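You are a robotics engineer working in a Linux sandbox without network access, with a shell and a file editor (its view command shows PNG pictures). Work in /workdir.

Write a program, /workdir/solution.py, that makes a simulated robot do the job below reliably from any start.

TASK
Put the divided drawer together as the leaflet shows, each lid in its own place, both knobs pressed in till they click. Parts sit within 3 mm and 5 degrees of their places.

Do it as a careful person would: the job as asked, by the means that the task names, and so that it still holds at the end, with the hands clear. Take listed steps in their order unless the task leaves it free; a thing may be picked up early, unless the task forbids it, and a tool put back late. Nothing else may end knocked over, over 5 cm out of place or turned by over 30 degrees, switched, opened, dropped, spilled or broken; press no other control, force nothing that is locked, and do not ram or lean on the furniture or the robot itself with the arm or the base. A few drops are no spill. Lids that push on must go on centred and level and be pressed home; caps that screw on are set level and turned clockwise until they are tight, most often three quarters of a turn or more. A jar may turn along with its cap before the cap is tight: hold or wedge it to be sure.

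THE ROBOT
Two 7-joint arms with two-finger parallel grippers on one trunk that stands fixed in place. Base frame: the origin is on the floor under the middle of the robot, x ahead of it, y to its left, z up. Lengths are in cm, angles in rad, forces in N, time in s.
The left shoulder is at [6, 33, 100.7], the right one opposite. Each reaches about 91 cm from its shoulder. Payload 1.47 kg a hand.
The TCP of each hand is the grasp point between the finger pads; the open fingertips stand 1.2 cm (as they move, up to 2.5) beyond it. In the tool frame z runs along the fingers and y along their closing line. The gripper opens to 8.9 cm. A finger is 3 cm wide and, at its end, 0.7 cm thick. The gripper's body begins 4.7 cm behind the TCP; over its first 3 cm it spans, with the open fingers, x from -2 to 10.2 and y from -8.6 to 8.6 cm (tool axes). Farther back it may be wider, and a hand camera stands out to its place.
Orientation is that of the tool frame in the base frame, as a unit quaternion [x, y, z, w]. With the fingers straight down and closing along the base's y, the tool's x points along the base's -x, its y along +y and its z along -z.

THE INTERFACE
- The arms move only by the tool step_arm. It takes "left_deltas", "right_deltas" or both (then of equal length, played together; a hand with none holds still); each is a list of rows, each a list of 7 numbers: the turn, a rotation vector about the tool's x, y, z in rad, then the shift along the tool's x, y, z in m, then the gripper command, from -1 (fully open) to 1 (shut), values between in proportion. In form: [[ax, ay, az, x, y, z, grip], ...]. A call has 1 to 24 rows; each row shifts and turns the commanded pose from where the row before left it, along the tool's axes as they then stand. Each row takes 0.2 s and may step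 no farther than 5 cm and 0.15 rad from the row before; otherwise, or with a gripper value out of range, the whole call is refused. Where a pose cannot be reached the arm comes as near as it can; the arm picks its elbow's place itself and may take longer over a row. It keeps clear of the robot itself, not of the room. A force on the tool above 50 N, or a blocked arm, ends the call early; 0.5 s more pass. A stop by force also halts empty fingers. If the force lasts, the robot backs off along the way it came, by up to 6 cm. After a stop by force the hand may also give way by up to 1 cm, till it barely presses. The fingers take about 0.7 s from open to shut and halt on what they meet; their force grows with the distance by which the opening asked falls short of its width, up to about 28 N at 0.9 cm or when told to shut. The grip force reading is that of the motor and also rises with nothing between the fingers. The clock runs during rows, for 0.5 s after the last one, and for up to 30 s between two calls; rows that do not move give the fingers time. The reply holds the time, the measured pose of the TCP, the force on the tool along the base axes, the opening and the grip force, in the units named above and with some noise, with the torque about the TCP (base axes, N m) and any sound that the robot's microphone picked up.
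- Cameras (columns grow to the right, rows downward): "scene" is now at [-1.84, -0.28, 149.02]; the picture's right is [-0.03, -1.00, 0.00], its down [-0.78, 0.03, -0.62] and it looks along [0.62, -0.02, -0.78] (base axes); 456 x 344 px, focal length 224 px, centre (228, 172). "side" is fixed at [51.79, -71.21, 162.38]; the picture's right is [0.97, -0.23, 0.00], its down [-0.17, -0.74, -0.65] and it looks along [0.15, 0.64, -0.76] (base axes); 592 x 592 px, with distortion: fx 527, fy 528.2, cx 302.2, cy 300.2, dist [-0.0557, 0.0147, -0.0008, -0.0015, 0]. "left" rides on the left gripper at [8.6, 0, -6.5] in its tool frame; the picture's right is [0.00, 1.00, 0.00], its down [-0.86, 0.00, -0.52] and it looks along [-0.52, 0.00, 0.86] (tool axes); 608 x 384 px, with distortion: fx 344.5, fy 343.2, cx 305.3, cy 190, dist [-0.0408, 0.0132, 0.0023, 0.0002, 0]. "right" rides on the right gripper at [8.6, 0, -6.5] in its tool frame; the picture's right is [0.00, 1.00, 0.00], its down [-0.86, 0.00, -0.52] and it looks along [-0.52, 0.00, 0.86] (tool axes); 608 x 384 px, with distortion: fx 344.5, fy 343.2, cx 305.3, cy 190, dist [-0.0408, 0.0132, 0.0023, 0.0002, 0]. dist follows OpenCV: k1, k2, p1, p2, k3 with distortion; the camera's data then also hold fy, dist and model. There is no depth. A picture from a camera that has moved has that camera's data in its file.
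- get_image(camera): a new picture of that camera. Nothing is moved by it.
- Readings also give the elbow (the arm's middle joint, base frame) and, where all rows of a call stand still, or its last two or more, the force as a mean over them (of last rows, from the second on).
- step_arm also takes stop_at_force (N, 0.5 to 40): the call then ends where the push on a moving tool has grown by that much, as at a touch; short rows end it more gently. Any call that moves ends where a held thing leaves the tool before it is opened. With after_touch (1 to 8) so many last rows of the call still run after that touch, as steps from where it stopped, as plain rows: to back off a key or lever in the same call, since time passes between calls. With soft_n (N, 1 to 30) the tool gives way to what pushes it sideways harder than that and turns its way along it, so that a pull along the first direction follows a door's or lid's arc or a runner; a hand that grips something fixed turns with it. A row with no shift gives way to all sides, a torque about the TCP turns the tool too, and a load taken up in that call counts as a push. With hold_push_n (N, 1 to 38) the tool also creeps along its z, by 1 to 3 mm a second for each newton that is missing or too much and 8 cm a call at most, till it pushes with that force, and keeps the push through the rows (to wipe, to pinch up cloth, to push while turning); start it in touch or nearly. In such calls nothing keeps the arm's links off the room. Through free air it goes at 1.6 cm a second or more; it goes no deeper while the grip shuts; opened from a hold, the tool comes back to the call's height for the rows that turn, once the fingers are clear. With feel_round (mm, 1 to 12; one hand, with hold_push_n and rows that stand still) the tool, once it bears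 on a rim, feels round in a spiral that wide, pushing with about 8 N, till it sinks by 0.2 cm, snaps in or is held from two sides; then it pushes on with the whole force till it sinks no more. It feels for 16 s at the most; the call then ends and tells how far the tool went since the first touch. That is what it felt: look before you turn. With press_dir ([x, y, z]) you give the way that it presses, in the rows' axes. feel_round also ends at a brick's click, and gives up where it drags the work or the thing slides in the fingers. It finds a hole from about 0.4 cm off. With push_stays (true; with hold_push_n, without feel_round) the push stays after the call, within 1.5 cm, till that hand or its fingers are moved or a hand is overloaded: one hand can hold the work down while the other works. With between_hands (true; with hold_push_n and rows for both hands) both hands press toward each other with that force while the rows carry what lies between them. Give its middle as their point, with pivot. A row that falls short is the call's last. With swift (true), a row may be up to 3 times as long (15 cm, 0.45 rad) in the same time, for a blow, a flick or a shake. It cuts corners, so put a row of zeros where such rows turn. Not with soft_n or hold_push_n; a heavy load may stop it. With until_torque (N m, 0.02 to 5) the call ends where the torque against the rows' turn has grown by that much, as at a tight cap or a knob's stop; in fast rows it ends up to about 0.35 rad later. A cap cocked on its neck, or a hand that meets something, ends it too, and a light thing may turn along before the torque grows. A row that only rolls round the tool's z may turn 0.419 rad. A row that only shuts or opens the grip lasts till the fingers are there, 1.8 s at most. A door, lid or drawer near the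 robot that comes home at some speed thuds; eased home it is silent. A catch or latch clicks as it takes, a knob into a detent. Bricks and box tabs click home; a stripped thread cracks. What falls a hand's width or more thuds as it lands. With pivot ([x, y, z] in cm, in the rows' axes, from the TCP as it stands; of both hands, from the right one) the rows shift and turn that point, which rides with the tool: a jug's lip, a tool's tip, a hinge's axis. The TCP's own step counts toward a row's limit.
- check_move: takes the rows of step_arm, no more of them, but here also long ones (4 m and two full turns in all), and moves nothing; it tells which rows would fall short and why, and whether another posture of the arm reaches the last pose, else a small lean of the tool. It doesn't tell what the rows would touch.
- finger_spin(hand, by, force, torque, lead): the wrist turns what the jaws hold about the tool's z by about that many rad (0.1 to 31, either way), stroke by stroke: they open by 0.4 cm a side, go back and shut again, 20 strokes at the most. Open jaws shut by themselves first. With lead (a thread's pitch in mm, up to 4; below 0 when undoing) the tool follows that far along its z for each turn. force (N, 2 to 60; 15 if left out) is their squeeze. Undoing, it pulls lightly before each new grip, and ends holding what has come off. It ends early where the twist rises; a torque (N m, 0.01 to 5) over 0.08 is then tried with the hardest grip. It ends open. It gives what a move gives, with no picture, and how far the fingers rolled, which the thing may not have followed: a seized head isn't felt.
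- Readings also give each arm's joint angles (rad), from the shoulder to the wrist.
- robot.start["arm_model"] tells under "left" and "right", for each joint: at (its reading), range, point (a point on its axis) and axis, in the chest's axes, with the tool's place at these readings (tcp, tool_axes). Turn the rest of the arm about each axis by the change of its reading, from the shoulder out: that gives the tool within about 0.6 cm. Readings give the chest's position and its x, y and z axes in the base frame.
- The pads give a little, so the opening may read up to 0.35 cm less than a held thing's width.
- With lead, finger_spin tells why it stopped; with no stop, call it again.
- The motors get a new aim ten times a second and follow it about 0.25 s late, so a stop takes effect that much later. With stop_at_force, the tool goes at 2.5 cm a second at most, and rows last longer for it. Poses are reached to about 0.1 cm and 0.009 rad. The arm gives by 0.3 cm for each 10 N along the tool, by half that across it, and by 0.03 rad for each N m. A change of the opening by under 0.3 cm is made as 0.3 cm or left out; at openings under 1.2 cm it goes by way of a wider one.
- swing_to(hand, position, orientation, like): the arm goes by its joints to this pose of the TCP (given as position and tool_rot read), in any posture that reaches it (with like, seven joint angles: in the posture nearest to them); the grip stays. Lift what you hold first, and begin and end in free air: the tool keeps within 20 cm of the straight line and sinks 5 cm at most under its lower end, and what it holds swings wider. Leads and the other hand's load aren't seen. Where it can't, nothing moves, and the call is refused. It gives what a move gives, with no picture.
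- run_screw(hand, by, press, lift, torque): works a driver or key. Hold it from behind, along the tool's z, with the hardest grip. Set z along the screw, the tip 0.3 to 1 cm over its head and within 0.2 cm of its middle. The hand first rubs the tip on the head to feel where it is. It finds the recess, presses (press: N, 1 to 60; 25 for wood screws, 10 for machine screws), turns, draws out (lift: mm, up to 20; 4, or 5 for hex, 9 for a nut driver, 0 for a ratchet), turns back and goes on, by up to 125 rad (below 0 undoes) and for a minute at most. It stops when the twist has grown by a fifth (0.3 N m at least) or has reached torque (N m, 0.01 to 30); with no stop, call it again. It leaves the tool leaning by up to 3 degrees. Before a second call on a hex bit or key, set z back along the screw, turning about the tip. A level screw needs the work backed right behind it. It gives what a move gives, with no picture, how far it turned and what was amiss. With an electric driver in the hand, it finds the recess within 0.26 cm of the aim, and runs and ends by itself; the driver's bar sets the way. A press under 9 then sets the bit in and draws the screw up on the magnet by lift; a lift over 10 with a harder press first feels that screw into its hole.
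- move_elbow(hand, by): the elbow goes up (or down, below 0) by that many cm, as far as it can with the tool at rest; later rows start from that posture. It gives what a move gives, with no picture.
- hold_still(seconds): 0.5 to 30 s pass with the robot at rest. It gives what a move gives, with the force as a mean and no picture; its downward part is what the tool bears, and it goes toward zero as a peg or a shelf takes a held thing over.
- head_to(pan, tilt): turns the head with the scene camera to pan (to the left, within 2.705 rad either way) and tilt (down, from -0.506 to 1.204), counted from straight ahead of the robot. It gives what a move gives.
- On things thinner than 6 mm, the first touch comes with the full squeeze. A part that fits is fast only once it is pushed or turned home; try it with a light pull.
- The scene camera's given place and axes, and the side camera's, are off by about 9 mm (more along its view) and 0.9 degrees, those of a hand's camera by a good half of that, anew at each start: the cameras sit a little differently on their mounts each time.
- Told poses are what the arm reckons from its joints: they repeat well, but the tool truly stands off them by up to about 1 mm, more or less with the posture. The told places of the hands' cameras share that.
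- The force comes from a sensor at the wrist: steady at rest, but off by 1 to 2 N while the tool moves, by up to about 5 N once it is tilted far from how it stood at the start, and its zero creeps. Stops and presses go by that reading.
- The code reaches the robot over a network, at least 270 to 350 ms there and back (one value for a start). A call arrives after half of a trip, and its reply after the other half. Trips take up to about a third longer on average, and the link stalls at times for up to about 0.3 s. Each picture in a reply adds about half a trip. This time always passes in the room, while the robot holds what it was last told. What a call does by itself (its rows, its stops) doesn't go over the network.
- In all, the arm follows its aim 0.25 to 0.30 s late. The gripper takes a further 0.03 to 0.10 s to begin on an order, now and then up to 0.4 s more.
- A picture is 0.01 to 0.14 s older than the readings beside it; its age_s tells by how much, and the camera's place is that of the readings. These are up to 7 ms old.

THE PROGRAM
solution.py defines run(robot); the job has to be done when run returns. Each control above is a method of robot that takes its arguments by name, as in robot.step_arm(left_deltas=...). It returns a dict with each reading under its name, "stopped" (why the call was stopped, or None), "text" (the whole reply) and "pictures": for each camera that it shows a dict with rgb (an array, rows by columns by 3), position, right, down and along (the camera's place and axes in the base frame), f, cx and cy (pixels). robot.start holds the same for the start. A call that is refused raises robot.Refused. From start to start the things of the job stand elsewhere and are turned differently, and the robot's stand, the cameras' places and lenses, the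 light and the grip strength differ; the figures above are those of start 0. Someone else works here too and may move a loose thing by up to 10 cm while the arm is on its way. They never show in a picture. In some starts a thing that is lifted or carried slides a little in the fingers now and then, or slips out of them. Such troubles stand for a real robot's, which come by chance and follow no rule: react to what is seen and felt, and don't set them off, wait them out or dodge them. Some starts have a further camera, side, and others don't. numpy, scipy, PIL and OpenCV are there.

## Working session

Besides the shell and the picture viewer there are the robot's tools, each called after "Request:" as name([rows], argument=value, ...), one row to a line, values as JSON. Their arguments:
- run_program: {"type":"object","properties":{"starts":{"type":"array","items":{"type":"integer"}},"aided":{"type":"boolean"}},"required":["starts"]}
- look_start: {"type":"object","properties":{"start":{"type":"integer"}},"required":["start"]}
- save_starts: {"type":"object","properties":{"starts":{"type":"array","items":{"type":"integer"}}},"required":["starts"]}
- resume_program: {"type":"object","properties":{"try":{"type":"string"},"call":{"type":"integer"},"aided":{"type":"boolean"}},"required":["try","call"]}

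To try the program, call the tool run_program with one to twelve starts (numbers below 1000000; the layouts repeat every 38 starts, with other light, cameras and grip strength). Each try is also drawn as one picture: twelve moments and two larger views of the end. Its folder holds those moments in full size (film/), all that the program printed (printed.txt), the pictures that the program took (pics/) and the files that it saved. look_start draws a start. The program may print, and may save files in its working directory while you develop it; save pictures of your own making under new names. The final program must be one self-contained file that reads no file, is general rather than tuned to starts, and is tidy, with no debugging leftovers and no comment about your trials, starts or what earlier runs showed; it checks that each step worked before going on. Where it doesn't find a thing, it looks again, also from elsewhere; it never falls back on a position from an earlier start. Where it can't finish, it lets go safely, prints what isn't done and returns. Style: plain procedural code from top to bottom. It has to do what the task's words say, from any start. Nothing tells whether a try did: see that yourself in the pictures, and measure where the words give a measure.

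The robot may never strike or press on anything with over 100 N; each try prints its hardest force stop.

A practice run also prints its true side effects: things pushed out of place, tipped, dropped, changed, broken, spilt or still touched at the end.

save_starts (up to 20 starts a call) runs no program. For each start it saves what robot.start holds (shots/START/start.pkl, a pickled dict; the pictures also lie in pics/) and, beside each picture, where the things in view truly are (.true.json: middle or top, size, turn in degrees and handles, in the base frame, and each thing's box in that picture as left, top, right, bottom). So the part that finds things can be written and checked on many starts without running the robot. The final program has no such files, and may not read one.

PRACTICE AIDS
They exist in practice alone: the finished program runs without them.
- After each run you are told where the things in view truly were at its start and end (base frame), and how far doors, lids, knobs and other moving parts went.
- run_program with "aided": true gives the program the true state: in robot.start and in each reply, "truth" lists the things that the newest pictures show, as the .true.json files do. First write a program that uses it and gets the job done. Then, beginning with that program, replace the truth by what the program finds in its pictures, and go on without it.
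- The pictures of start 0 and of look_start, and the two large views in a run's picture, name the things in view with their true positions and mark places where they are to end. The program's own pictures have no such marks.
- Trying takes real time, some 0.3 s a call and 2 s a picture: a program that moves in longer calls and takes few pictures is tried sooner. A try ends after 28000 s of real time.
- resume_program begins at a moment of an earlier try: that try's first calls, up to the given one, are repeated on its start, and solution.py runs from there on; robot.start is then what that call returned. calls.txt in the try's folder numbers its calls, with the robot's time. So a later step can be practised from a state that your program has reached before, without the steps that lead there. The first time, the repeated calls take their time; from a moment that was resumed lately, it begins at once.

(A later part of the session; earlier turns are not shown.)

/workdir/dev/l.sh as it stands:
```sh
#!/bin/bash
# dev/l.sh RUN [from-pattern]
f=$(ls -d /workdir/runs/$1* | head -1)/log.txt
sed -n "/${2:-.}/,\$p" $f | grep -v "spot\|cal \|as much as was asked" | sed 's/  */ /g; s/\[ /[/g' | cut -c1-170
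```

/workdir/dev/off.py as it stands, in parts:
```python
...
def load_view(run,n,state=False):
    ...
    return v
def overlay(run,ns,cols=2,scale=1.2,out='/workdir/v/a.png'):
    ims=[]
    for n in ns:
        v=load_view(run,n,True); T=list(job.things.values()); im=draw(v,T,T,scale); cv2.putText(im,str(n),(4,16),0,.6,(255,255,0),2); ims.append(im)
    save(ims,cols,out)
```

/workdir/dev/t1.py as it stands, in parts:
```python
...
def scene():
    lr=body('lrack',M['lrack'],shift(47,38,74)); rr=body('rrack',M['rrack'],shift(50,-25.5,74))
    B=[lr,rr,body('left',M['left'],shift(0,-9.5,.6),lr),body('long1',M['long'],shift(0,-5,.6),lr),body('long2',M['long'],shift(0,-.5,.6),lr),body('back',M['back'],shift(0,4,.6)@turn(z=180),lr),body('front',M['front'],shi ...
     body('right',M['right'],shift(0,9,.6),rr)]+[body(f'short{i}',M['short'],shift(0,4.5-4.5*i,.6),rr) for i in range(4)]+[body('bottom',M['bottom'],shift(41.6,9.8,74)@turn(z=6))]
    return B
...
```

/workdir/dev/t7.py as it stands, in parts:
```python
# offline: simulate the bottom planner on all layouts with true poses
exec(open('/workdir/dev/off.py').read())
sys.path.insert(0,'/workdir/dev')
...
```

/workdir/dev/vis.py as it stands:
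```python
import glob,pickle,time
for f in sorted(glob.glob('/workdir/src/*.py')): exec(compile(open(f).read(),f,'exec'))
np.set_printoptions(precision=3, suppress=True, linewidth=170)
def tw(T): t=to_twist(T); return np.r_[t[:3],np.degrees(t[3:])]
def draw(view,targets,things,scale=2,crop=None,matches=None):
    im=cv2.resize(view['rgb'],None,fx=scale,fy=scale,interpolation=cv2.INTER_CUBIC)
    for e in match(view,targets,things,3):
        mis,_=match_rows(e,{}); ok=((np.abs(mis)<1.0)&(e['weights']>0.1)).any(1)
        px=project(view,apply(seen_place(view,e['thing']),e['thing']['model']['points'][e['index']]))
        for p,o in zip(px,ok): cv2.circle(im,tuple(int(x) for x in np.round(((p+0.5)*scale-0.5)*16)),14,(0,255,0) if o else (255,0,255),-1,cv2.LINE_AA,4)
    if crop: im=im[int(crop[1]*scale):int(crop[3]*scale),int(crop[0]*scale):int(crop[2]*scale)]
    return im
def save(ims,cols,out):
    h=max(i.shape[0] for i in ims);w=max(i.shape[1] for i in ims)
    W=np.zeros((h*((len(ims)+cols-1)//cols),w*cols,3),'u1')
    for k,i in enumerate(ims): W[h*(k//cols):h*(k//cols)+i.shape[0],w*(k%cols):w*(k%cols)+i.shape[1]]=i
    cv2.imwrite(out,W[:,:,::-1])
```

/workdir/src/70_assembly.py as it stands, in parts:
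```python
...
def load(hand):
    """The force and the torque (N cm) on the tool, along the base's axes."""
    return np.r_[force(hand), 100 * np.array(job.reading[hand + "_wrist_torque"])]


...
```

```bash
cd /workdir; dev/l.sh 023_start50 "CHECKPOINT bottom" | grep -v "  over\|gripped\|STOP" | cut -c1-150
```

```text
[120] CHECKPOINT bottom cpu 50.416 robot time 339.0
[120] PUT left side left 0.123 [0.7 0. 6.189 180. 0. 0. ] [-0.55 13.25 0. 0. 0. 0. ]
[125] take left side left [0.033 -0.001 0.062 0.053 -0.018 0.022] 0.944 0.804 179
[131] first 0.736 [0.042 0.042 0.027 -0.006 -0.03 -0.008]
[134] in hand 0.736 0.757 [-0.02 -0.002 -0.002 -0. 0.121 0.042]
[134] sight 0.597 [-0.073 0.178 0.001 -0.024 0.009 -0.103] held [0.03 0.042 0.006 -0.003 -0.002 0.007] 0.901
[137] on table [0.034 -0.938 -0.038 0.136 -0.048 -0.073] [0. 0. -1.3 0. 0. 0. ]
[138] slid [0.034 0.002 -0.028 0.136 -0.048 -0.073] [-0.17 -0.17 -0.38 2. -3. 2. ]
[143] inspect left side [0.176 0.154 0.056] 0.84 275 0.886 [38.281 10.843 74.066 -0.053 0.018 -0.788]
[143] CHECKPOINT s0 cpu 51.012 robot time 388.3
[143] PUT right side right 0.369 [0.7 0. 6.189 180. 0. 0. ] [-0.55 -13.25 0. 0. 0. 0. ]
[148] take right side right [-0.004 -0.078 0.061 -0.645 -0.054 -0.022] 0.581 0.624 320
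[154] first 0.698 [0.084 0.003 -0.028 0.006 -0.278 0.155]
[157] in hand 0.698 0.801 [-0.051 -0.001 0.007 0.001 0.31 0.057]
[157] sight 0.776 [-0.056 0.084 -0.051 0.055 -0.017 0.069] held [0.041 0.021 -0.01 -0.003 0.005 0.019] 0.879
[160] on table [0.116 0.876 -0.048 0.224 0.047 -0.166] [0.1 0.3 0.1 -2. 1. 0. ]
[161] slid [0.043 -0.153 -0.058 0.224 0.047 -0.281] [-0.12 0.36 0.65 -4. 5. -1. ]
[166] inspect right side [0.213 0.39 0.044] 0.813 267 0.846 [38.335 10.728 74.079 -0.184 -0.079 -0.481]
[168] inspect right side [0.192 0.381 0.056] 0.872 446 0.883 [38.337 10.771 74.099 -0.071 -0.082 -0.55 ]
[170] inspect right side [0.177 0.366 0.091] 0.873 741 0.885 [38.314 10.712 74.112 -0.137 -0.114 -0.525]
[170] SETBACK the right side does not sit in its place
[175] find drawer 0.88 [-0.06 0.17 0.047 -0.106 0.009 -0.064] 0.864
[175] PUT right side right 0.372 [0.7 0. 6.189 180. 0. 0. ] [-0.55 -13.25 0. 0. 0. 0. ]
[180] take right side right [0.028 -0.034 0.055 0.08 -0.046 0.117] 0.951 0.839 184
[186] first 0.833 [0.038 0.041 0.008 -0.013 -0.132 0.056]
[189] in hand 0.833 0.846 [-0.01 -0.012 0.002 -0.006 0.052 -0.002]
[189] sight 0.749 [-0.03 0.329 -0.027 0.111 -0.007 -0.017] held [0.014 0.036 0.006 -0.009 -0.003 0.009] 0.84
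[192] on table [0.052 0.984 -0.055 0.1 0.077 -0.042] [-0.5 -0.4 3.2 -9. 30. 4. ]
[193] slid [-0.029 0.004 -0.034 0.215 0.191 -0.043] [-0.31 0.46 0.65 -5. -2. -2. ]
[198] inspect right side [0.23 0.184 0.046] 0.822 270 0.832 [38.326 11.067 74.094 -0.206 -0.056 -0.546]
[198] CHECKPOINT s1 cpu 53.47 robot time 502.4
[198] PUT back left 0.516 [-0. -0. 5.189 0. 180. 0. ] [7.5 0. 1. 0. 0. 90. ]
[203] take back left [-0.028 0.013 0.005 -0.007 -0.029 -0.039] 0.927 0.82 179
[209] first 0.887 [0.052 -0.03 0.056 0.006 -0.504 0.03 ]
[212] in hand 0.887 0.972 [0.12 -0. 0.062 0.006 -1.09 -0.086]
[212] SLID back [0.12 -0. 0.062 0.006 -1.09 -0.086]
[214] in hand 0.887 0.972 [0.011 0.003 0.002 0.006 -0.074 -0.022]
[216] in hand 0.887 0.948 [-0.099 0.004 -0.041 0.003 0.887 0.004]
[216] SLID back [-0.099 0.004 -0.041 0.003 0.887 0.004]
[218] in hand 0.887 0.972 [0.094 0.001 0.04 0.005 -0.833 -0.052]
[218] SLID back [0.094 0.001 0.04 0.005 -0.833 -0.052]
[220] in hand 0.887 0.971 [0.027 0.003 0.009 0.003 -0.239 -0.007]
[222] in hand 0.887 0.948 [-0.089 0.003 -0.039 0.003 0.806 0.032]
[222] SLID back [-0.089 0.003 -0.039 0.003 0.806 0.032]
[224] in hand 0.887 0.795 [0.018 0.004 -0.031 0.001 -0.137 -0.001]
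[226] in hand 0.887 0.96 [0.003 0.004 -0. 0.003 -0.014 0.003]
[226] sight 0.878 [-0.039 0.014 -0.072 0.252 0.149 -0.112] held [-0.003 -0.031 0.01 -0. -0.008 0.022] 0.902
[227] over [-0.024 0.052 6.29 0.261 -0.259 0.217]
[229] step [-0.026 0.045 6. 0.181 -0.34 0.217] [-0.17 0.05 1.43 31. 2. 5. ]
[229] bears 21.542
[239] step [-0.023 0.002 0.01 0.262 -0.259 0.298] [-1.77 0.94 5.35 5. 2. 4. ]
[244] inspect back [0.037 0.206 0.163] 0.938 276 0.848 [38.201 11.091 73.963 -0.146 -0.068 -0.672]
[244] CHECKPOINT s2 cpu 54.725 robot time 595.9
[244] PUT front left 0.394 [0. 0. 6.2 180. 0. 0. ] [-8.95 0. 0. 0. 0. -90. ]
[249] take front left [-0. -0.019 -0.019 -0.118 0.098 -0.091] 0.946 0.834 186
[255] first 0.803 [-0.106 0.051 0.092 -0.009 0.829 -0.114]
[258] in hand 0.803 0.834 [0.076 0. -0.052 -0.009 -0.704 -0.035]
[260] in hand 0.803 0.861 [0.086 -0.004 -0.053 -0.009 -0.799 -0.052]
[260] SLID front [0.086 -0.004 -0.053 -0.009 -0.799 -0.052]
[262] in hand 0.803 0.859 [-0.007 -0.002 -0.006 -0.009 0.006 0. ]
[264] in hand 0.803 0.887 [-0.002 -0.004 -0.005 -0.008 -0.058 -0.015]
[264] sight 0.828 [0.076 -0.116 -0.021 0.104 0.107 0.025] held [-0.03 0.036 0.016 -0.021 0.024 -0.009] 0.81
[266] over [-0.021 -0.021 6.362 0.127 -0.115 -0.323]
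[283] step [-0.024 0.02 -0.047 0.047 -0.359 -0.323] [-0.24 0.26 3.14 -35. 1. -8. ]
[288] inspect front [0.146 0.175 0.091] 0.844 289 0.847 [38.166 11.154 73.92 -0.066 -0.197 -0.532]
[288] CHECKPOINT s3 cpu 55.956 robot time 685.9
[288] PUT long divider 1 left 0.447 [0. 0. 3.167 180. 0. 0. ] [-3.15 0. 1. 0. 0. -90. ]
[294] take long divider 1 left [0.088 -0.009 0.046 0.081 0.014 0.033] 0.93 0.809 327
[300] first 0.825 [-0.04 0.011 0.075 -0.001 0.501 0.048]
[303] in hand 0.825 0.744 [-0.033 -0.002 0.062 0.001 0.457 0.003]
[305] in hand 0.825 0.797 [-0.026 -0. 0.067 -0.001 0.407 -0.077]
[305] sight 0.867 [-0.137 0.034 0.041 0.005 0.206 -0.192] held [-0.013 0.009 0.032 -0.007 0.02 -0.004] 0.761
[306] over [0.014 -0.043 6.31 -0.005 0.015 -0.104]
[309] step [0.041 -0.023 5.89 -0.003 -0.471 -0.104] [-0.4 0.09 2.47 -32. 1. -5. ]
[309] bears 12.939
[317] step [0.006 0.017 0.06 -0.007 0.339 -0.104] [-0.08 0.05 2.3 24. 3. 3. ]
[322] inspect long divider 1 [0.01 0.262 0.203] 0.871 171 0.86 [38.17 11.315 73.961 -0.063 -0.185 -0.629]
[322] CHECKPOINT s4 cpu 57.662 robot time 758.7
[322] PUT long divider 2 left 0.484 [0. 0. 3.167 180. 0. 0. ] [2.05 0. 1. 0. 0. -90. ]
[328] take long divider 2 left [0.096 -0.01 0.06 -0.275 0.002 0. ] 0.892 0.786 325
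[334] first 0.826 [-0.065 0.004 0.035 0.003 0.667 -0.025]
[337] in hand 0.826 0.742 [-0.011 0.007 0.054 -0.006 0.216 0.02 ]
[339] in hand 0.826 0.72 [-0.008 0.007 0.046 -0.001 0.204 -0.015]
[339] sight 0.906 [0.064 0.01 -0.006 0.051 0.19 -0.014] held [-0.016 0.008 0.018 -0.01 0.024 -0.003] 0.75
[340] over [-0.071 -0.065 6.347 0.07 0.231 0.021]
[351] step [0.027 0.006 0.087 0.071 0.069 0.021] [-1.01 0.5 5.84 3. 4. 2. ]
[356] inspect long divider 2 [0.004 0.232 0.192] 0.87 231 0.87 [38.085 11.339 73.896 -0.032 -0.152 -0.696]
[356] CHECKPOINT s5 cpu 59.138 robot time 828.4
[356] PUT short divider 1 left 0.425 [0. 0. 3.167 180. 0. 0. ] [-0.55 7.8 1. 0. 0. 0. ]
[362] take short divider 1 left [-0.018 0.023 0.01 -0.006 0.123 -0.214] 1.0 1.0 149
[368] first 0.944 [-0.017 0.006 -0.02 0.001 0.263 0.047]
[371] in hand 0.944 0.994 [-0.013 -0.002 -0.046 0.001 0.026 0.031]
[373] in hand 0.944 1.0 [-0.009 -0.005 -0.079 0.001 -0.099 0.034]
[373] sight 0.845 [0.184 -0.002 0.05 0.023 0.282 0.094] held [-0.008 0.012 -0.008 0.001 0.017 0.011] 0.939
[374] over [-0.013 0.007 6.335 0.003 -0.202 0.226]
[392] step [0.044 0.038 0.085 0.001 0.028 0.226] [0.04 0.02 2.57 -2. 15. 0. ]
[393] step [0.044 0.028 0.085 0.001 0.028 0.226] [-1.41 0.83 7.09 1. 16. -1. ]
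[398] inspect short divider 1 [0.23 0.021 0.126] 0.962 104 0.859 [38.143 11.358 73.944 -0.027 -0.112 -0.489]
[398] CHECKPOINT s6 cpu 60.755 robot time 914.3
[398] PUT short divider 2 right 0.474 [0. 0. 3.167 180. 0. 0. ] [-0.55 2.6 1. 0. 0. 0. ]
[404] take short divider 2 right [-0.049 0.002 0.063 0.021 0.098 -0.165] 1.0 1.0 148
[410] first 1.0 [-0.007 0.028 0.008 0.001 0.099 0.1 ]
[413] in hand 1.0 1.0 [-0.013 -0.005 -0.067 0.001 -0.015 -0.002]
[415] in hand 1.0 0.81 [-0.015 -0.005 -0.051 0.002 -0.021 0.005]
[415] sight 0.864 [0.135 -0.046 0.099 -0.025 0.232 -0.148] held [-0.01 0.033 -0.005 0.002 0.009 0.015] 0.937
[416] over [0.043 -0.034 6.301 -0.343 -0.008 -0.274]
[435] step [0.026 -0.001 0.051 -0.459 0.106 -0.273] [-0.45 -0.93 4.51 -5. 15. 3. ]
[440] inspect short divider 2 [0.238 0.06 0.155] 0.909 132 0.868 [38.236 11.301 74.017 -0.096 -0.225 -0.667]
[440] CHECKPOINT s7 cpu 62.864 robot time 997.9
[440] PUT short divider 3 right 0.45 [0. 0. 3.167 180. 0. 0. ] [-0.55 -2.6 1. 0. 0. 0. ]
[446] take short divider 3 right [-0.06 0.001 0.066 -0.005 0.078 -0.245] 0.993 0.944 146
[452] first 1.0 [-0.02 0.032 -0.001 -0. 0.333 0.02 ]
[455] in hand 1.0 1.0 [-0.007 -0.003 -0.075 0.001 -0.099 0.022]
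[457] in hand 1.0 0.899 [-0.002 -0.004 -0.01 0.001 -0.017 0.039]
[457] sight 0.86 [0.039 -0.044 0.026 0.019 0.315 0. ] held [-0.003 0.033 -0.007 0.002 0.021 0.013] 0.93
[458] over [0.002 0.02 6.293 0.004 -0.128 0.016]
[478] step [0.026 0.051 0.063 0.003 -0.013 0.016] [-0.53 -1.5 4.67 -5. 16. 0. ]
[483] inspect short divider 3 [0.199 0.057 0.142] 0.903 113 0.857 [38.216 11.3 73.989 -0.099 -0.228 -0.71 ]
[483] CHECKPOINT s8 cpu 64.951 robot time 1083.3
[483] PUT short divider 4 right 0.419 [0. 0. 3.167 180. 0. 0. ] [-0.55 -7.8 1. 0. 0. 0. ]
[489] take short divider 4 right [-0.08 0.012 0.06 -0.004 0.089 -0.268] 1.0 1.0 147
[495] first 1.0 [-0.015 0.034 0.011 -0. 0.296 0.024]
[498] in hand 1.0 1.0 [-0.004 0. -0.06 -0.001 -0.08 -0.029]
[500] in hand 1.0 0.905 [0.003 -0.002 -0.011 -0.001 -0.087 -0.005]
[500] sight 0.869 [0.059 0.002 0.054 0.032 0.144 0.041] held [0.001 0.033 -0.005 -0.002 0.018 0.003] 0.957
[501] over [0.004 -0.006 6.317 0.114 -0.005 0.127]
[520] step [0.013 0.064 0.007 0.114 -0.005 0.127] [-0.73 -0.39 2.75 -3. -1. 0. ]
[521] step [0.023 0.068 -0.003 -0.001 -0.006 0.126] [-1.49 -1.31 5.33 -6. 2. 0. ]
[526] inspect short divider 4 [0.636 0.026 0.027] 0.961 102 0.859 [38.228 11.317 74.01 -0.044 -0.182 -0.692]
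[528] inspect short divider 4 [0.246 0.031 0.014] 0.937 206 0.839 [38.231 11.365 74.011 -0.001 -0.343 -0.651]
[528] CHECKPOINT s9 cpu 68.008 robot time 1172.4
[528] PUT maple lid right 0.287 [0. -0. 3.844 127.279 -127.279 -0. ] [-0.55 0. 4.3 0. 0. 180. ]
[534] take maple lid right [0.019 0.196 -0.074 -0.068 0.011 -0.451] 0.923 0.671 117
[542] in hand 0.7 0.663 [0.02 -0.019 -0.032 -0.649 -0.068 0.146]
[542] sight 0.891 [-0.154 -0.088 -0. -0.022 0.178 -0.124] held [0.022 -0.087 -0.044 -1.797 -0.192 0.045] 0.705
[545] lid [-0.05 0.032 -0.141 -0.206 0.005 -0.115] [-0.7 0.4 0.8 -7. -3. 0. ]
[550] inspect maple lid [0.246 0.017 0.008] 0.983 58 0.871 [38.269 11.32 74.004 -0.072 -0.071 -0.685]
[550] CHECKPOINT s10 cpu 69.567 robot time 1219.1
[550] PUT walnut lid left 0.224 [0. -0. 3.844 127.279 -127.279 -0. ] [-0.55 5.2 4.3 0. 0. 90. ]
[556] take walnut lid left [0.043 0.121 -0.124 -0.106 0. -0.829] 0.855 0.758 117
[564] in hand 0.7 0.923 [-0.021 0.018 -0.033 -0.511 1.131 -0.023]
[564] sight 0.866 [-0.086 0.016 -0.048 -0.03 0.266 0.115] held [-0.022 0.018 -0.033 -0.511 1.117 -0.003] 0.933
[567] lid [0.103 0.091 0.153 -0.131 -0.337 0.292] [0.2 0.3 -0.6 -10. 11. 2. ]
[572] inspect walnut lid [0.065 0.064 0.01 ] 0.893 56 0.897 [38.122 11.36 73.937 0.001 -0.071 -0.628]
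[572] CHECKPOINT s11 cpu 71.077 robot time 1267.1
[572] PUT cherry lid right 0.316 [0. -0. 3.844 127.279 -127.279 -0. ] [-0.55 -5.2 4.3 0. 0. 180. ]
[578] take cherry lid right [-0.054 0.222 -0.095 -0.081 -0.005 -0.314] 0.803 0.584 117
[586] in hand 0.7 0.657 [0.008 0.014 -0.03 0.09 0.754 0.22 ]
[586] sight 0.892 [-0.041 -0.076 0.115 -0.04 -0.043 -0.12 ] held [0.008 -0.017 -0.033 -0.236 0.48 0.3 ] 0.813
[589] lid [0.032 0.046 -0.163 0.176 0.106 0.195] [-0.7 0.7 0.5 -11. -6. 0. ]
[594] inspect cherry lid [0.194 0.165 0.005] 0.875 56 0.876 [38.237 11.306 74.035 -0.073 -0.315 -0.64 ]
[594] CHECKPOINT s12 cpu 72.642 robot time 1312.5
[594] PUT right knob left 1.552 [-0.245 0. 1.378 179.753 -0. 9.42 ] [-11.65 -5.2 3.85 0. 0. 0. ]
[600] take right knob left [-0.025 0.138 -0.016 -0.073 -0.019 -0.134] 0.686 0.601 51
[608] in hand 0.7 0.657 [0.032 -0.017 0.027 0.002 -3.633 -1.28 ]
[608] sight 0.884 [-0.195 0.057 -0.075 0.08 0.198 -0.065] held [0.032 -0.018 0.027 0.002 -3.644 -1.268] 0.833
[612] knob [-0.981 0.047 -0.021 -0.06 0.081 0.408] [-2.04 -0.03 0.44]
[613] knob [-0.751 0.071 -0.043 0.065 0.084 -0.277] [-2.96 -0.09 1.03]
[614] knob [-0.462 -0.056 -0.015 0.061 0.198 -0.163] [-2.86 -0.33 -0.6 ]
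[615] SETBACK the right knob misses its hole
[620] find drawer 0.74 [0.415 -0.008 0.012 -0.16 -0.118 0.847] 0.827
[624] in hand 0.7 0.65 [0.011 0.015 0.017 0. -0.28 -0.085]
[624] sight 0.879 [0.045 0.012 -0.063 0.206 0.143 -0.088] held [0.011 0.015 0.017 0. -0.249 -0.082] 0.76
[628] knob [-0.887 0.013 0.212 -0.018 0.38 -0.057] [-0.44 -0.32 -0.59]
[629] knob [-0.687 -0.018 0.093 -0.014 -0.078 -0.057] [-0.07 -0.08 0.13]
[630] knob [-0.509 -0.012 0.173 -0.128 0.035 -0.174] [-0.31 -1.01 -2.84]
[631] knob [0.331 -0.045 0.193 -0.019 0.036 0.172] [-3.64 -0.48 -1. ]
[636] inspect right knob [0.257 0.015 0.001] 0.8 20 0.893 [38.767 11.414 73.96 0.086 0.083 0.462]
[641] squeeze 5.1 5.17 0.5 [0.11 0.45 -0.96] [None, None]
[643] squeeze 4.6 4.64 0.9 [-1.71 0.28 -0.41] [None, None, None, None]
[644] SOUND heard: snap
[645] squeeze 0 4.41 27.7 [-1.91 0.26 -0.05] [None, None, None, None, 'snap', None]
[648] CHECKPOINT s13 cpu 75.33 robot time 1440.3
[648] PUT left knob right 2.301 [-0.245 -0.357 1.331 -164.791 1.137 -8.636] [-11.65 5.2 3.85 0. 0. 0. ]
[654] take left knob right [-0.091 0.04 0.037 0.004 -0.046 0.063] 0.569 0.5 51
[662] in hand 0.7 0.595 [-0.044 0.029 -0.008 -0.001 -0.967 -0. ]
[662] sight 0.797 [0.126 0.007 0.113 -0.077 -0.123 0.097] held [-0.043 0.029 -0.008 -0.001 -1.003 -0.019] 0.75
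[666] knob [-0.981 -0.032 -0.013 0.112 0.138 0.137] [-0.63 0.04 -0.59]
[667] knob [-0.689 0.024 -0.013 0.117 0.153 0.023] [-0.04 -0.08 -0.37]
[668] knob [-0.395 -0.034 -0.026 -0.46 -0.357 -0.414] [-0.17 -0.04 -1.46]
[669] knob [0.053 0.087 0.005 0.101 -0.006 0.349] [-3.27 -0.83 -0.21]
[674] inspect left knob [0.201 0.01 0.001] 0.857 21 0.867 [39.085 11.443 74.012 -0.095 -0.058 0.157]
[679] squeeze 5.1 5.09 0.2 [-0.77 0.66 0.23] [None, None]
[681] squeeze 4.6 4.64 1.2 [-3.18 0.59 0.89] [None, None, None, None]
[682] SOUND heard: snap
[683] squeeze 0 4.41 27.4 [-2.98 0.48 0.57] [None, None, None, None, 'snap', None]
[686] CHECKPOINT s14 cpu 76.879 robot time 1522.3
```

```bash
cd /workdir && dev/l.sh 023_start38 "CHECKPOINT bottom" | grep -v "  over\|gripped\|STOP" | cut -c1-140 | head -120
```

```text
[142] CHECKPOINT bottom cpu 48.147 robot time 380.9
[142] PUT left side left 0.081 [0.7 0. 6.189 180. 0. 0. ] [-0.55 13.25 0. 0. 0. 0. ]
[147] take left side left [-0.018 -0.004 0.043 -0.063 0.019 -0.015] 0.951 0.88 183
[153] first 0.919 [-0.004 -0.056 0.006 0.011 0.157 0.087]
[156] in hand 0.919 0.974 [0.013 -0.002 -0.009 0.006 -0.085 0.06 ]
[156] sight 0.733 [0.018 0.205 0.012 0.003 0.002 -0.17 ] held [0.018 -0.043 -0.003 0.008 0.004 0.009] 0.989
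[159] on table [0.011 -0.878 0.074 -0.223 -0.067 -0.14 ] [0.4 -0.6 0.4 9. 10. 0. ]
[160] slid [-0.079 0.082 0.064 -0.223 0.048 -0.14 ] [0.12 -0.54 0.06 6. 5. 0. ]
[165] inspect left side [0.17 0.176 0.067] 0.842 247 0.899 [63.555 10.023 74.061 -0.07 0.018 0.06 ]
[165] CHECKPOINT s0 cpu 48.714 robot time 428.2
[165] PUT right side right 1.24 [0.583 0. 6.181 179.562 -0. 12.556] [-0.55 -13.25 0. 0. 0. 0. ]
[170] take right side right [-0.02 -0.019 0.034 0.005 -0.045 -0.02 ] 0.938 0.848 193
[176] first 0.802 [0.1 -0.012 -0.015 0.014 -0.115 0.099]
[179] in hand 0.802 0.628 [-0.006 -0. 0.005 0.017 0.041 0.094]
[179] searched 0.759 [0.849 0.004 -0.23 -0.009 -6.682 -0.174]
[179] SLID right side [0.849 0.004 -0.23 -0.009 -6.682 -0.174]
[181] in hand 0.802 0.762 [-0.801 -0.003 0.305 0. 6.474 0.175]
[181] SLID right side [-0.801 -0.003 0.305 0. 6.474 0.175]
[183] in hand 0.802 0.663 [-0.029 -0.006 0.019 0.015 0.226 0.102]
[183] sight 0.782 [-0.174 0.084 -0.042 0.092 -0.009 0.159] held [0.08 -0.004 -0.003 0.014 0.009 0.009] 0.842
[186] on table [0.02 0.756 -0.038 -0.039 0.127 0.091] [-0.6 -0.2 2.8 -9. 26. 4. ]
[187] slid [-0.102 -0.155 -0.085 0.419 -0.109 0.123] [0.17 0.28 0.25 0. -9. 0. ]
[192] inspect right side [0.285 0.237 0.177] 0.735 279 0.79 [63.504 10.155 74.093 -0.035 -0.094 0.125]
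[192] CHECKPOINT s1 cpu 50.826 robot time 483.0
[192] PUT back left 0.59 [-0. -0. 5.189 0. 180. 0. ] [7.5 0. 1. 0. 0. 90. ]
[197] take back left [-0.031 -0.007 0.01 -0.192 -0.02 -0.144] 0.95 0.852 181
[203] first 0.906 [0.097 0.044 0.014 -0.005 -0.675 0.007]
[206] in hand 0.906 0.961 [0.106 -0.002 0.042 0.007 -0.923 -0.068]
[206] SLID back [0.106 -0.002 0.042 0.007 -0.923 -0.068]
[208] in hand 0.906 0.942 [0.004 -0.005 0.006 0.007 -0.035 -0.03 ]
[210] in hand 0.906 0.957 [-0.083 -0.01 -0.011 0.002 0.671 0.002]
[210] sight 0.886 [0.039 -0.03 -0.086 0.004 0.141 -0.146] held [0.015 0.036 -0.003 -0.003 -0.011 0.012] 0.94
[211] over [0.039 -0.045 6.305 -0.077 0.034 0.09 ]
[216] step [0.005 -0.085 5.675 -0.079 0.196 -0.072] [-0.21 0.4 3.24 -32. 4. -5. ]
[216] bears -9.862
[217] step [-0.033 -0.018 5.605 -0. 0.277 -0.235] [-0.52 0.2 2.62 -25. 2. -3. ]
[217] bears -9.556
[218] step [-0.033 -0.053 5.615 -0.162 -0.047 -0.233] [-0.5 0.3 2.02 -18. -2. -3. ]
[218] bears -8.951
[220] step [0.005 -0.13 5.495 0.087 0.196 0.25 ] [-0.26 0.65 3.36 -35. -2. -1. ]
[220] bears -10.397
[221] step [-0.056 -0.08 5.415 0.083 -0.128 -0.074] [0.32 0.07 0.66 -21. 4. -1. ]
[221] bears -21.082
[226] step [-0.004 -0.067 0.425 0.007 -0.371 0.251] [0.58 -1.22 2.78 28. 5. 1. ]
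[226] bears 10.025
[227] step [0.019 -0.041 0.435 0.082 -0.29 -0.236] [-0.05 -0.84 1.72 20. -2. -1. ]
[227] bears 11.618
[228] step [0.028 -0. 0.405 0.086 -0.29 0.088] [0.14 -0.68 1.66 21. -1. -4. ]
[228] bears 12.65
[230] step [0.039 -0.08 0.335 0.086 -0.29 0.088] [0.31 -1.06 2.34 30. 1. 1. ]
[230] bears 12.827
[231] step [-0.004 -0.033 0.235 0.165 -0.371 -0.075] [-0.05 -1. 1.17 17. -2. 1. ]
[236] inspect back [0.049 0.103 0.272] 0.946 335 0.839 [63.415 10.134 74.028 -0.101 -0.082 -0.517]
[238] inspect back [0.075 0.094 0.097] 0.914 595 0.855 [63.359 10.282 73.985 -0.075 -0.001 -0.464]
[238] CHECKPOINT s2 cpu 52.218 robot time 597.6
[238] PUT front left 0.542 [0. 0. 6.2 180. 0. 0. ] [-8.95 0. 0. 0. 0. -90. ]
[243] take front left [0.016 0.007 -0.025 0.129 0.113 -0.137] 0.934 0.851 197
[249] first 0.718 [-0.166 0.003 0.118 -0.007 1.134 -0.182]
[252] in hand 0.718 0.79 [0.121 -0.006 -0.102 -0.006 -0.976 0.052]
[252] SLID front [0.121 -0.006 -0.102 -0.006 -0.976 0.052]
[254] in hand 0.718 0.8 [-0.01 0.002 0.005 -0.008 0.061 -0.011]
[256] in hand 0.718 0.8 [-0.001 0.006 0.011 -0.009 0.007 -0.022]
[256] sight 0.844 [0.022 -0.145 -0.057 0.021 0.051 0.051] held [-0.027 -0.011 0.026 -0.015 0.029 -0.024] 0.852
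[258] over [0.068 -0.146 6.437 -0.186 0.069 0.004]
[268] step [0.041 -0.066 0.987 -0.187 -0.417 -0.158] [-0.42 0.55 2.54 -24. 4. -5. ]
[268] bears 9.438
[275] step [0.004 -0.115 0.037 -0.268 -0.174 -0.157] [-0.12 0.54 1.77 -26. 4. -6. ]
[280] inspect front [0.152 0.111 0.008] 0.866 246 0.851 [63.433 10.3 73.912 0.033 -0.082 -0.401]
[280] CHECKPOINT s3 cpu 53.422 robot time 685.1
[280] PUT long divider 1 left 0.562 [0. 0. 3.167 180. 0. 0. ] [-3.15 0. 1. 0. 0. -90. ]
[286] take long divider 1 left [0.06 0.002 0.044 -0.248 0.018 0.007] 0.925 0.796 332
[292] first 0.745 [-0.045 -0.029 -0.015 -0.013 0.6 0.139]
[295] in hand 0.745 0.786 [-0.01 0.001 0.076 -0.007 0.272 0.053]
[297] in hand 0.745 0.805 [-0.009 0.007 -0.162 -0.007 0.204 0.025]
[297] sight 0.856 [-0.029 -0.156 0.018 -0.047 0.132 0.09 ] held [0.008 -0.004 0.016 -0.022 0.011 0.043] 0.63
[298] over [0.01 0.013 6.298 -0.102 -0.054 0.086]
[307] step [0.055 0.058 0.328 -0.021 0.027 0.087] [0.19 0.28 2.07 -21. 0. 3. ]
[307] bears 10.205
[308] step [-0.01 -0.017 0.338 -0.102 -0.054 -0.238] [-1.43 0.34 4.04 -3. 2. 5. ]
[308] bears 0.736
[309] step [0. -0.037 0.338 -0.102 -0.054 -0.238] [-1.25 1.34 4.58 -4. 7. -1. ]
[309] bears 0.884
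[310] step [0.01 0.092 0.328 0.06 -0.054 -0.237] [1.92 -0.11 2.88 -5. 1. -2. ]
[311] step [0.01 0.081 0.328 0.222 -0.053 -0.237] [2.04 0.14 4.32 1. 1. 1. ]
[311] bears -0.22
[312] step [-0.004 -0.022 0.318 -0.021 0.027 -0.4 ] [-0.37 1.91 5.66 -6. 6. -5. ]
[312] bears 1.068
[313] step [0.006 -0.022 0.308 -0.021 0.027 -0.4 ] [-1.47 1.32 5.95 -7. 6. -2. ]
[313] bears 1.194
[314] step [0.015 0.135 0.318 0.303 0.028 -0.237] [2.34 0.35 4.28 -4. -3. -1. ]
[314] SETBACK the long divider 1 does not go down its grooves
[319] find drawer 0.711 [0.037 0.093 0.05 -0.082 0.035 -0.229] 0.736
[323] in hand 0.745 0.544 [-0.237 0.004 -0.327 -0.018 1.759 -0.024]
[323] searched 0.847 [-0.003 0.002 -0.543 -0.022 0.127 0.039]
[323] SLID long divider 1 [-0.003 0.002 -0.543 -0.022 0.127 0.039]
[325] in hand 0.745 0.831 [0.003 -0.004 0.004 -0.03 0.008 0.057]
[327] in hand 0.745 0.813 [0.008 0.009 0.005 -0.027 -0.028 -0.071]
[327] sight 0.883 [-0.024 0.004 -0.12 0.051 0.085 -0.067] held [0.007 -0.017 -0.026 -0.059 0.029 0.041] 0.685
[328] over [-0.044 -0.032 6.347 -0.02 0.103 -0.032]
[338] step [0.015 -0.012 0.147 -0.021 0.265 0.049] [-0.37 0.22 2.87 2. -1. 1. ]
[339] step [0.015 0.008 0.147 -0.021 0.265 0.049] [-1.75 0.85 6.68 4. 8. 0. ]
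[344] inspect long divider 1 [0.028 0.025 0.192] 0.839 168 0.876 [63.49 10.318 73.973 0.042 -0.221 -0.704]
[344] CHECKPOINT s4 cpu 57.342 robot time 841.6
[344] PUT long divider 2 left 0.582 [0. 0. 3.167 180. 0. 0. ] [2.05 0. 1. 0. 0. -90. ]
[350] take long divider 2 left [0.087 -0.003 0.049 -0.543 0.035 -0.095] 0.901 0.749 332
[356] first 0.75 [-0.052 -0.012 0.023 -0.001 0.112 0.112]
[359] in hand 0.75 0.797 [-0.036 0.008 0.031 -0.008 0.513 -0.025]
[361] in hand 0.75 0.731 [-0.046 0.016 0.037 0. 0.518 -0.131]
[361] sight 0.906 [-0.02 -0.039 -0.001 -0.071 0.244 0.038] held [-0.051 0.003 0.012 -0.007 0.015 0.008] 0.758
[362] over [-0.02 0.002 6.345 -0.252 0.042 0.095]
[373] step [-0.01 -0.048 0.005 -0.251 -0.12 0.095] [-0.49 0.03 3.01 -6. 0. 5. ]
[374] step [-0.015 -0.023 0.005 -0.171 -0.039 -0.067] [-1.54 -0.43 5.87 -4. 1. 2. ]
[379] inspect long divider 2 [0.105 0.028 0.149] 0.829 170 0.871 [63.465 10.289 73.928 -0.049 -0.114 -0.603]
[379] CHECKPOINT s5 cpu 58.71 robot time 914.6
[379] PUT short divider 1 right 4.65 [-0.587 0. 4.553 176.693 -0. 34.346] [-0.55 7.8 1. 0. 0. 0. ]
[384] take short divider 1 right [0.046 -0.003 0.018 0. 0.001 -0.154] 0.957 0.5 140
[390] first 1.0 [0.037 -0.007 0.021 0. 1.035 0.044]
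[393] in hand 1.0 0.94 [0.05 0. -0.107 -0. -0.2 -0.005]
[395] in hand 1.0 0.667 [-0.02 -0.006 -0.25 0. 1.217 0.006]
[395] searched 0.984 [1.608 -0.003 -0.411 -0.006 -3.605 -0.028]
```

```bash
cd /workdir && dev/l.sh 023_start38 "PUT short divider 1" | grep -v "  over\|gripped\|STOP" | cut -c1-140 | sed -n '5,75p'
```

```text
[395] in hand 1.0 0.667 [-0.02 -0.006 -0.25 0. 1.217 0.006]
[395] searched 0.984 [1.608 -0.003 -0.411 -0.006 -3.605 -0.028]
[395] SLID short divider 1 [1.608 -0.003 -0.411 -0.006 -3.605 -0.028]
[397] in hand 1.0 0.911 [-0.003 0.001 0.071 -0. 0.886 0.024]
[397] SLID short divider 1 [-0.003 0.001 0.071 -0. 0.886 0.024]
[399] in hand 1.0 0.879 [-0.003 -0.001 0.025 0. 0.926 0.015]
[399] SLID short divider 1 [-0.003 -0.001 0.025 0. 0.926 0.015]
[401] in hand 1.0 0.879 [-0.001 -0.001 0.044 0. 0.219 0.005]
[403] in hand 1.0 0.948 [-0.008 -0.003 0.056 0. 1.595 0.013]
[403] SLID short divider 1 [-0.008 -0.003 0.056 0. 1.595 0.013]
[405] in hand 1.0 0.879 [0.003 0.002 0.008 -0. -0.816 -0.017]
[405] SLID short divider 1 [0.003 0.002 0.008 -0. -0.816 -0.017]
[407] in hand 1.0 0.879 [0. 0. 0.008 -0. -0.07 0.001]
[407] SETBACK the short divider 1 keeps sliding in the fingers
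[412] find drawer 0.78 [0.015 -0.002 -0.094 -0.039 0.054 -0.052] 0.722
[416] in hand 1.0 0.983 [-0.002 0.003 -0.192 -0. 0.494 0.004]
[418] in hand 1.0 0.929 [-0.001 0.007 -0.294 -0. 0.431 -0.007]
[418] SLID short divider 1 [-0.001 0.007 -0.294 -0. 0.431 -0.007]
[420] in hand 1.0 0.965 [-0.003 -0.004 -0.053 0. 1.016 -0.01 ]
[420] SLID short divider 1 [-0.003 -0.004 -0.053 0. 1.016 -0.01 ]
[422] in hand 1.0 0.931 [0.001 -0.001 0.078 0. -0.153 0.023]
[424] in hand 1.0 0.895 [0.013 0.003 0.177 0. -2.423 0.013]
[424] SLID short divider 1 [0.013 0.003 0.177 0. -2.423 0.013]
[426] in hand 1.0 0.948 [-0.006 -0.003 -0.092 0. 1.784 0.021]
[426] SLID short divider 1 [-0.006 -0.003 -0.092 0. 1.784 0.021]
[428] in hand 1.0 0.966 [-0.003 -0. -0.034 0. 0.774 -0.003]
[430] in hand 1.0 0.879 [0.004 0.002 -0.024 -0. -0.513 0. ]
[430] sight 0.87 [-0.073 -0.006 0.106 -0.042 -0.137 0.017] held [-0.001 -0.007 -0.001 0. 0. -0.002] 0.938
[431] over [-0.007 0.002 6.284 0.012 0.056 -0.033]
[435] step [0.003 0.032 5.746 0.011 0.281 -0.033] [0.39 0.05 2.15 2. 13. 1. ]
[436] step [0.003 0.043 5.732 0.123 0.394 -0.011] [0.9 0.1 4.14 5. 23. 3. ]
[436] bears -7.625
[437] step [-0.089 0.032 5.667 0.122 0.528 -0.011] [-0.61 -0.53 4.49 2. 26. 5. ]
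[437] bears -7.931
[438] step [-0.11 0.084 5.627 0.1 0.528 0.102] [-0.67 -0.41 4.15 4. 24. 5. ]
[438] bears -7.95
[439] step [-0.109 0.023 5.587 0.234 0.529 0.011] [-0.56 -0.7 3.89 5. 28. 6. ]
[439] bears -9.368
[440] step [-0.089 -0.015 5.567 -0.147 0.527 0.171] [-0.42 -1.18 3.69 1. 23. 8. ]
[440] bears -8.371
[441] step [-0.159 0.013 5.537 0.1 0.528 0.102] [-1.12 -0.86 3.71 2. 24. 8. ]
[441] bears -8.68
[443] step [-0.017 0.056 5.512 0.213 0.395 0.123] [0.13 -0.65 3.2 3. 14. 5. ]
[444] step [-0.019 0.056 5.497 0.213 0.529 0.124] [-0.12 -0.92 4.33 1. 21. 7. ]
[444] SETBACK the short divider 1 does not go down its grooves
[449] find drawer 0.79 [0.05 -0.011 -0.111 -0.046 0.04 -0.018] 0.759
[453] in hand 1.0 0.984 [-0.008 -0.002 -0.154 0. 1.138 -0.09 ]
[453] SLID short divider 1 [-0.008 -0.002 -0.154 0. 1.138 -0.09 ]
[455] in hand 1.0 0.948 [-0.002 0.001 -0.036 -0. 0.059 -0.012]
[457] in hand 1.0 0.879 [0.004 0.005 0.023 -0. -1.174 -0.021]
[457] SLID short divider 1 [0.004 0.005 0.023 -0. -1.174 -0.021]
[459] in hand 1.0 0.931 [-0.002 -0.004 0.025 0. 0.567 0.013]
[461] in hand 1.0 0.862 [0.002 -0.001 -0.014 0. -0.489 -0.001]
[461] sight 0.863 [-0.065 0.043 0.12 -0.005 -0.109 0.009] held [-0.001 -0.002 -0. 0. 0.001 0.017] 0.881
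[462] over [0.074 -0.031 6.349 -0.059 -0.227 -0.413]
[469] step [0.061 0.04 5.396 0.052 0.133 -0.39 ] [0.71 -0.18 3.81 -1. 20. -1. ]
[469] bears -7.258
[470] step [-0.04 0.083 5.362 0.008 0.245 -0.165] [-0.19 -0.65 3.34 -4. 17. 3. ]
[470] bears -7.179
[471] step [-0.101 0.038 5.314 -0.197 0.469 -0.322] [-0.62 -0.53 3.49 -4. 21. 1. ]
[471] bears -8.147
[472] step [-0.03 0.013 5.238 0.007 0.358 -0.166] [-0.25 -0.99 3.32 -4. 18. 7. ]
[472] bears -7.49
[473] step [-0.052 0.021 5.193 0.028 0.492 -0.277] [-0.88 -0.67 3. -1. 17. 3. ]
[473] bears -7.754
[480] step [0.07 0.074 4.772 0.254 0.247 -0.234] [-0.19 -0.79 4.86 -3. 29. 3. ]
[480] bears -7.952
[481] step [0.14 0.112 4.736 0.164 0.134 -0.369] [0.36 -0.31 4.23 -2. 20. 2. ]
[481] bears -6.655
[482] step [0.07 0.089 4.682 0.185 0.246 -0.481] [1.02 -0.2 4.23 1. 18. 2. ]
[482] bears -6.25
```

```bash
cd /workdir && dev/l.sh 023_start54 "CHECKPOINT bottom" | grep  "SETB\|SLID\|PUT\|STOP\|inspect" | grep -v "touch\|as asked" | cut -c1-150 | head -60; tail -25 runs/023_start54/joints.txt
```

```text
[142] PUT left side left 0.039 [0.7 0. 6.189 180. 0. 0. ] [-0.55 13.25 0. 0. 0. 0. ]
[165] inspect left side [0.083 0.11 0.133] 0.812 239 0.854 [64.592 20.036 74.096 0.336 -0.027 0.838]
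[165] PUT right side right 2.177 [0.483 0. 6.16 178.46 -0. 23.495] [-0.55 -13.25 0. 0. 0. 0. ]
[179] SLID right side [0.023 -0.012 -0.556 0.016 -0.808 0.138]
[190] inspect right side [0.052 0.15 0.042] 0.857 287 0.876 [64.729 20.33 74.08 -0.157 -0.164 0.695]
[190] PUT back left 0.652 [-0. -0. 5.189 0. 180. 0. ] [7.5 0. 1. 0. 0. 90. ]
[225] inspect back [0.109 0.114 0.192] 0.927 331 0.835 [64.608 20.23 74.011 -0.16 -0.134 0.77 ]
[225] PUT front left 1.045 [0. 0. 6.2 180. 0. 0. ] [-8.95 0. 0. 0. 0. -90. ]
[241] SLID front [0.017 0.021 -0.435 -0.002 -0.112 0.07 ]
[274] inspect front [0.015 0.189 0.066] 0.768 224 0.826 [65.019 20.221 74.018 -0.031 -0.423 0.646]
[274] PUT long divider 1 left 0.636 [0. 0. 3.167 180. 0. 0. ] [-3.15 0. 1. 0. 0. -90. ]
[309] inspect long divider 1 [0.038 0.092 0.237] 0.855 166 0.851 [65.017 20.284 74.024 -0.14 -0.194 0.694]
[309] PUT long divider 2 left 0.645 [0. 0. 3.167 180. 0. 0. ] [2.05 0. 1. 0. 0. -90. ]
[345] inspect long divider 2 [0.044 0.173 0.129] 0.814 156 0.855 [65.019 20.303 73.98 0.014 -0.137 0.566]
[345] PUT short divider 1 right 2.928 [-0.114 0. 3.159 179.562 -0. 12.556] [-0.55 -7.8 1. 0. 0. 0. ]
[362] SLID short divider 1 [-0.105 -0.001 0.063 0. 1.437 0.086]
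[390] inspect short divider 1 [0.108 0.056 0.046] 0.99 98 0.839 [65.099 20.274 74.022 -0.059 -0.166 0.611]
[390] PUT short divider 1 left 0.168 [0. 0. 3.167 180. 0. 0. ] [-0.55 7.8 1. 0. 0. 0. ]
[407] SLID short divider 1 [-0.208 -0.003 0.374 0. 4.048 0.045]
[409] SLID short divider 1 [0.363 -0.001 -0.27 0. -4.788 -0.002]
[445] inspect short divider 1 [0.135 0.141 0.242] 0.956 114 0.868 [65. 20.284 73.969 -0.02 -0.166 0.811]
[445] PUT short divider 2 right 2.884 [-0.114 0. 3.159 179.562 -0. 12.556] [-0.55 -7.8 1. 0. 0. 0. ]
[463] SETBACK the right arm does not get there
[466] SETBACK the right arm does not get there
[469] SETBACK the right arm does not get there
[472] SETBACK the right arm does not get there
[475] SETBACK the right arm does not get there
[478] SETBACK the right arm does not get there
455 step_arm right [ 75. -16.  78.] [ 0.16  0.98  0.16  1.15 -0.22  0.89  0.36] [ 33. -28. 113.]
456 step_arm right [ 75. -16.  78.] [ 0.16  0.98  0.16  1.15 -0.22  0.89  0.36] [ 33. -28. 113.]
458 step_arm right [ 75. -16.  80.] [ 0.16  0.95  0.17  1.14 -0.21  0.93  0.35] [ 32. -28. 114.]
459 step_arm right [68.  8. 86.] [ 0.6   1.3   0.06  0.32 -0.13  1.4   0.61] [ 30. -16. 103.]
461 step_arm right [66.  8. 86.] [ 0.63  1.5  -0.02 -0.05 -0.05  1.59  0.6 ] [ 30. -16.  97.]
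462 step_arm right [66.  9. 86.] [ 0.63  1.51 -0.02 -0.07 -0.05  1.6   0.61] [ 30. -16.  97.]
463 step_arm right [66.  9. 86.] [ 0.63  1.5  -0.02 -0.06 -0.05  1.6   0.61] [ 30. -16.  98.]
464 step_arm right [65.  8. 87.] [ 0.63  1.48 -0.02 -0.08 -0.05  1.63  0.6 ] [ 30. -16.  98.]
465 step_arm right [65.  8. 87.] [ 0.63  1.48 -0.02 -0.06 -0.05  1.63  0.61] [ 30. -16.  98.]
466 step_arm right [65.  8. 88.] [ 0.63  1.47 -0.02 -0.06 -0.05  1.64  0.61] [ 30. -16.  98.]
467 step_arm right [65.  8. 88.] [ 0.63  1.48 -0.02 -0.07 -0.05  1.65  0.61] [ 30. -16.  98.]
468 step_arm right [65.  8. 88.] [ 0.63  1.46 -0.02 -0.04 -0.05  1.65  0.61] [ 30. -16.  99.]
469 step_arm right [65.  8. 88.] [ 0.62  1.46 -0.02 -0.05 -0.05  1.65  0.61] [ 30. -16.  99.]
470 step_arm right [65.  7. 88.] [ 0.62  1.47 -0.02 -0.07 -0.05  1.67  0.6 ] [ 30. -16.  98.]
471 step_arm right [65.  7. 88.] [ 0.62  1.46 -0.02 -0.06 -0.05  1.67  0.6 ] [ 30. -16.  99.]
472 step_arm right [65.  7. 88.] [ 0.62  1.47 -0.02 -0.08 -0.05  1.68  0.6 ] [ 30. -16.  98.]
473 step_arm right [65.  7. 88.] [ 0.62  1.46 -0.02 -0.06 -0.05  1.68  0.6 ] [ 30. -16.  99.]
474 step_arm right [65.  7. 88.] [ 0.62  1.46 -0.02 -0.07 -0.05  1.69  0.6 ] [ 30. -16.  99.]
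475 step_arm right [65.  7. 89.] [ 0.61  1.45 -0.02 -0.06 -0.05  1.7   0.59] [ 30. -16.  99.]
476 step_arm right [65.  7. 89.] [ 0.62  1.44 -0.02 -0.05 -0.05  1.7   0.59] [ 30. -16.  99.]
477 step_arm right [65.  6. 89.] [ 0.61  1.44 -0.02 -0.06 -0.05  1.71  0.59] [ 30. -16.  99.]
478 step_arm right [65.  6. 89.] [ 0.61  1.45 -0.02 -0.06 -0.05  1.71  0.59] [ 30. -16.  99.]
479 step_arm right [65.  6. 89.] [ 0.61  1.44 -0.02 -0.05 -0.05  1.72  0.58] [ 30. -16.  99.]
480 step_arm right [65.  6. 89.] [ 0.61  1.44 -0.02 -0.07 -0.05  1.73  0.58] [ 30. -16.  99.]
481 step_arm right [65.  6. 89.] [ 0.61  1.45 -0.02 -0.08 -0.05  1.74  0.58] [ 30. -16.  99.]
```

```bash
cd /workdir && cat > /tmp/a.py <<'E'
exec(open('/workdir/dev/off.py').read())
ims=[]
for n in (292,295,297,323,390,393,395,397,416,418,430,453):
    v=load_view('023_start38',n,True); im=v['rgb'][:, 205:405].copy(); cv2.putText(im,str(n),(4,16),0,.6,(255,255,0),2); ims.append(im)
save(ims,6,'/workdir/v/a.png')
E
python3 /tmp/a.py; python3 -c "
import json,glob
f=sorted(glob.glob('/workdir/shots/20/pics/*scene.true.json'))[0]
d=json.load(open(f)); print(d.keys()); print(d['things'][1]); print(d['things'][-1])"
```

```text
dict_keys(['time_s', 'things'])
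{'name': 'left drawer side', 'centre': [47.7, 28.5, 78.1], 'size': [1.1, 18.2, 7.0], 'yaw': -90.0, 'tilt': 0, 'foot_top_z': [74.6, 81.6], 'box': [165, 147, 177, 185]}
{'name': 'walnut knob', 'centre': [33.1, -13.1, 76.9], 'size': [2.6, 2.6, 3.7], 'yaw': -90.0, 'tilt': 96, 'foot_top_z': [75.3, 78.4], 'box': [258, 193, 264, 200]}
```

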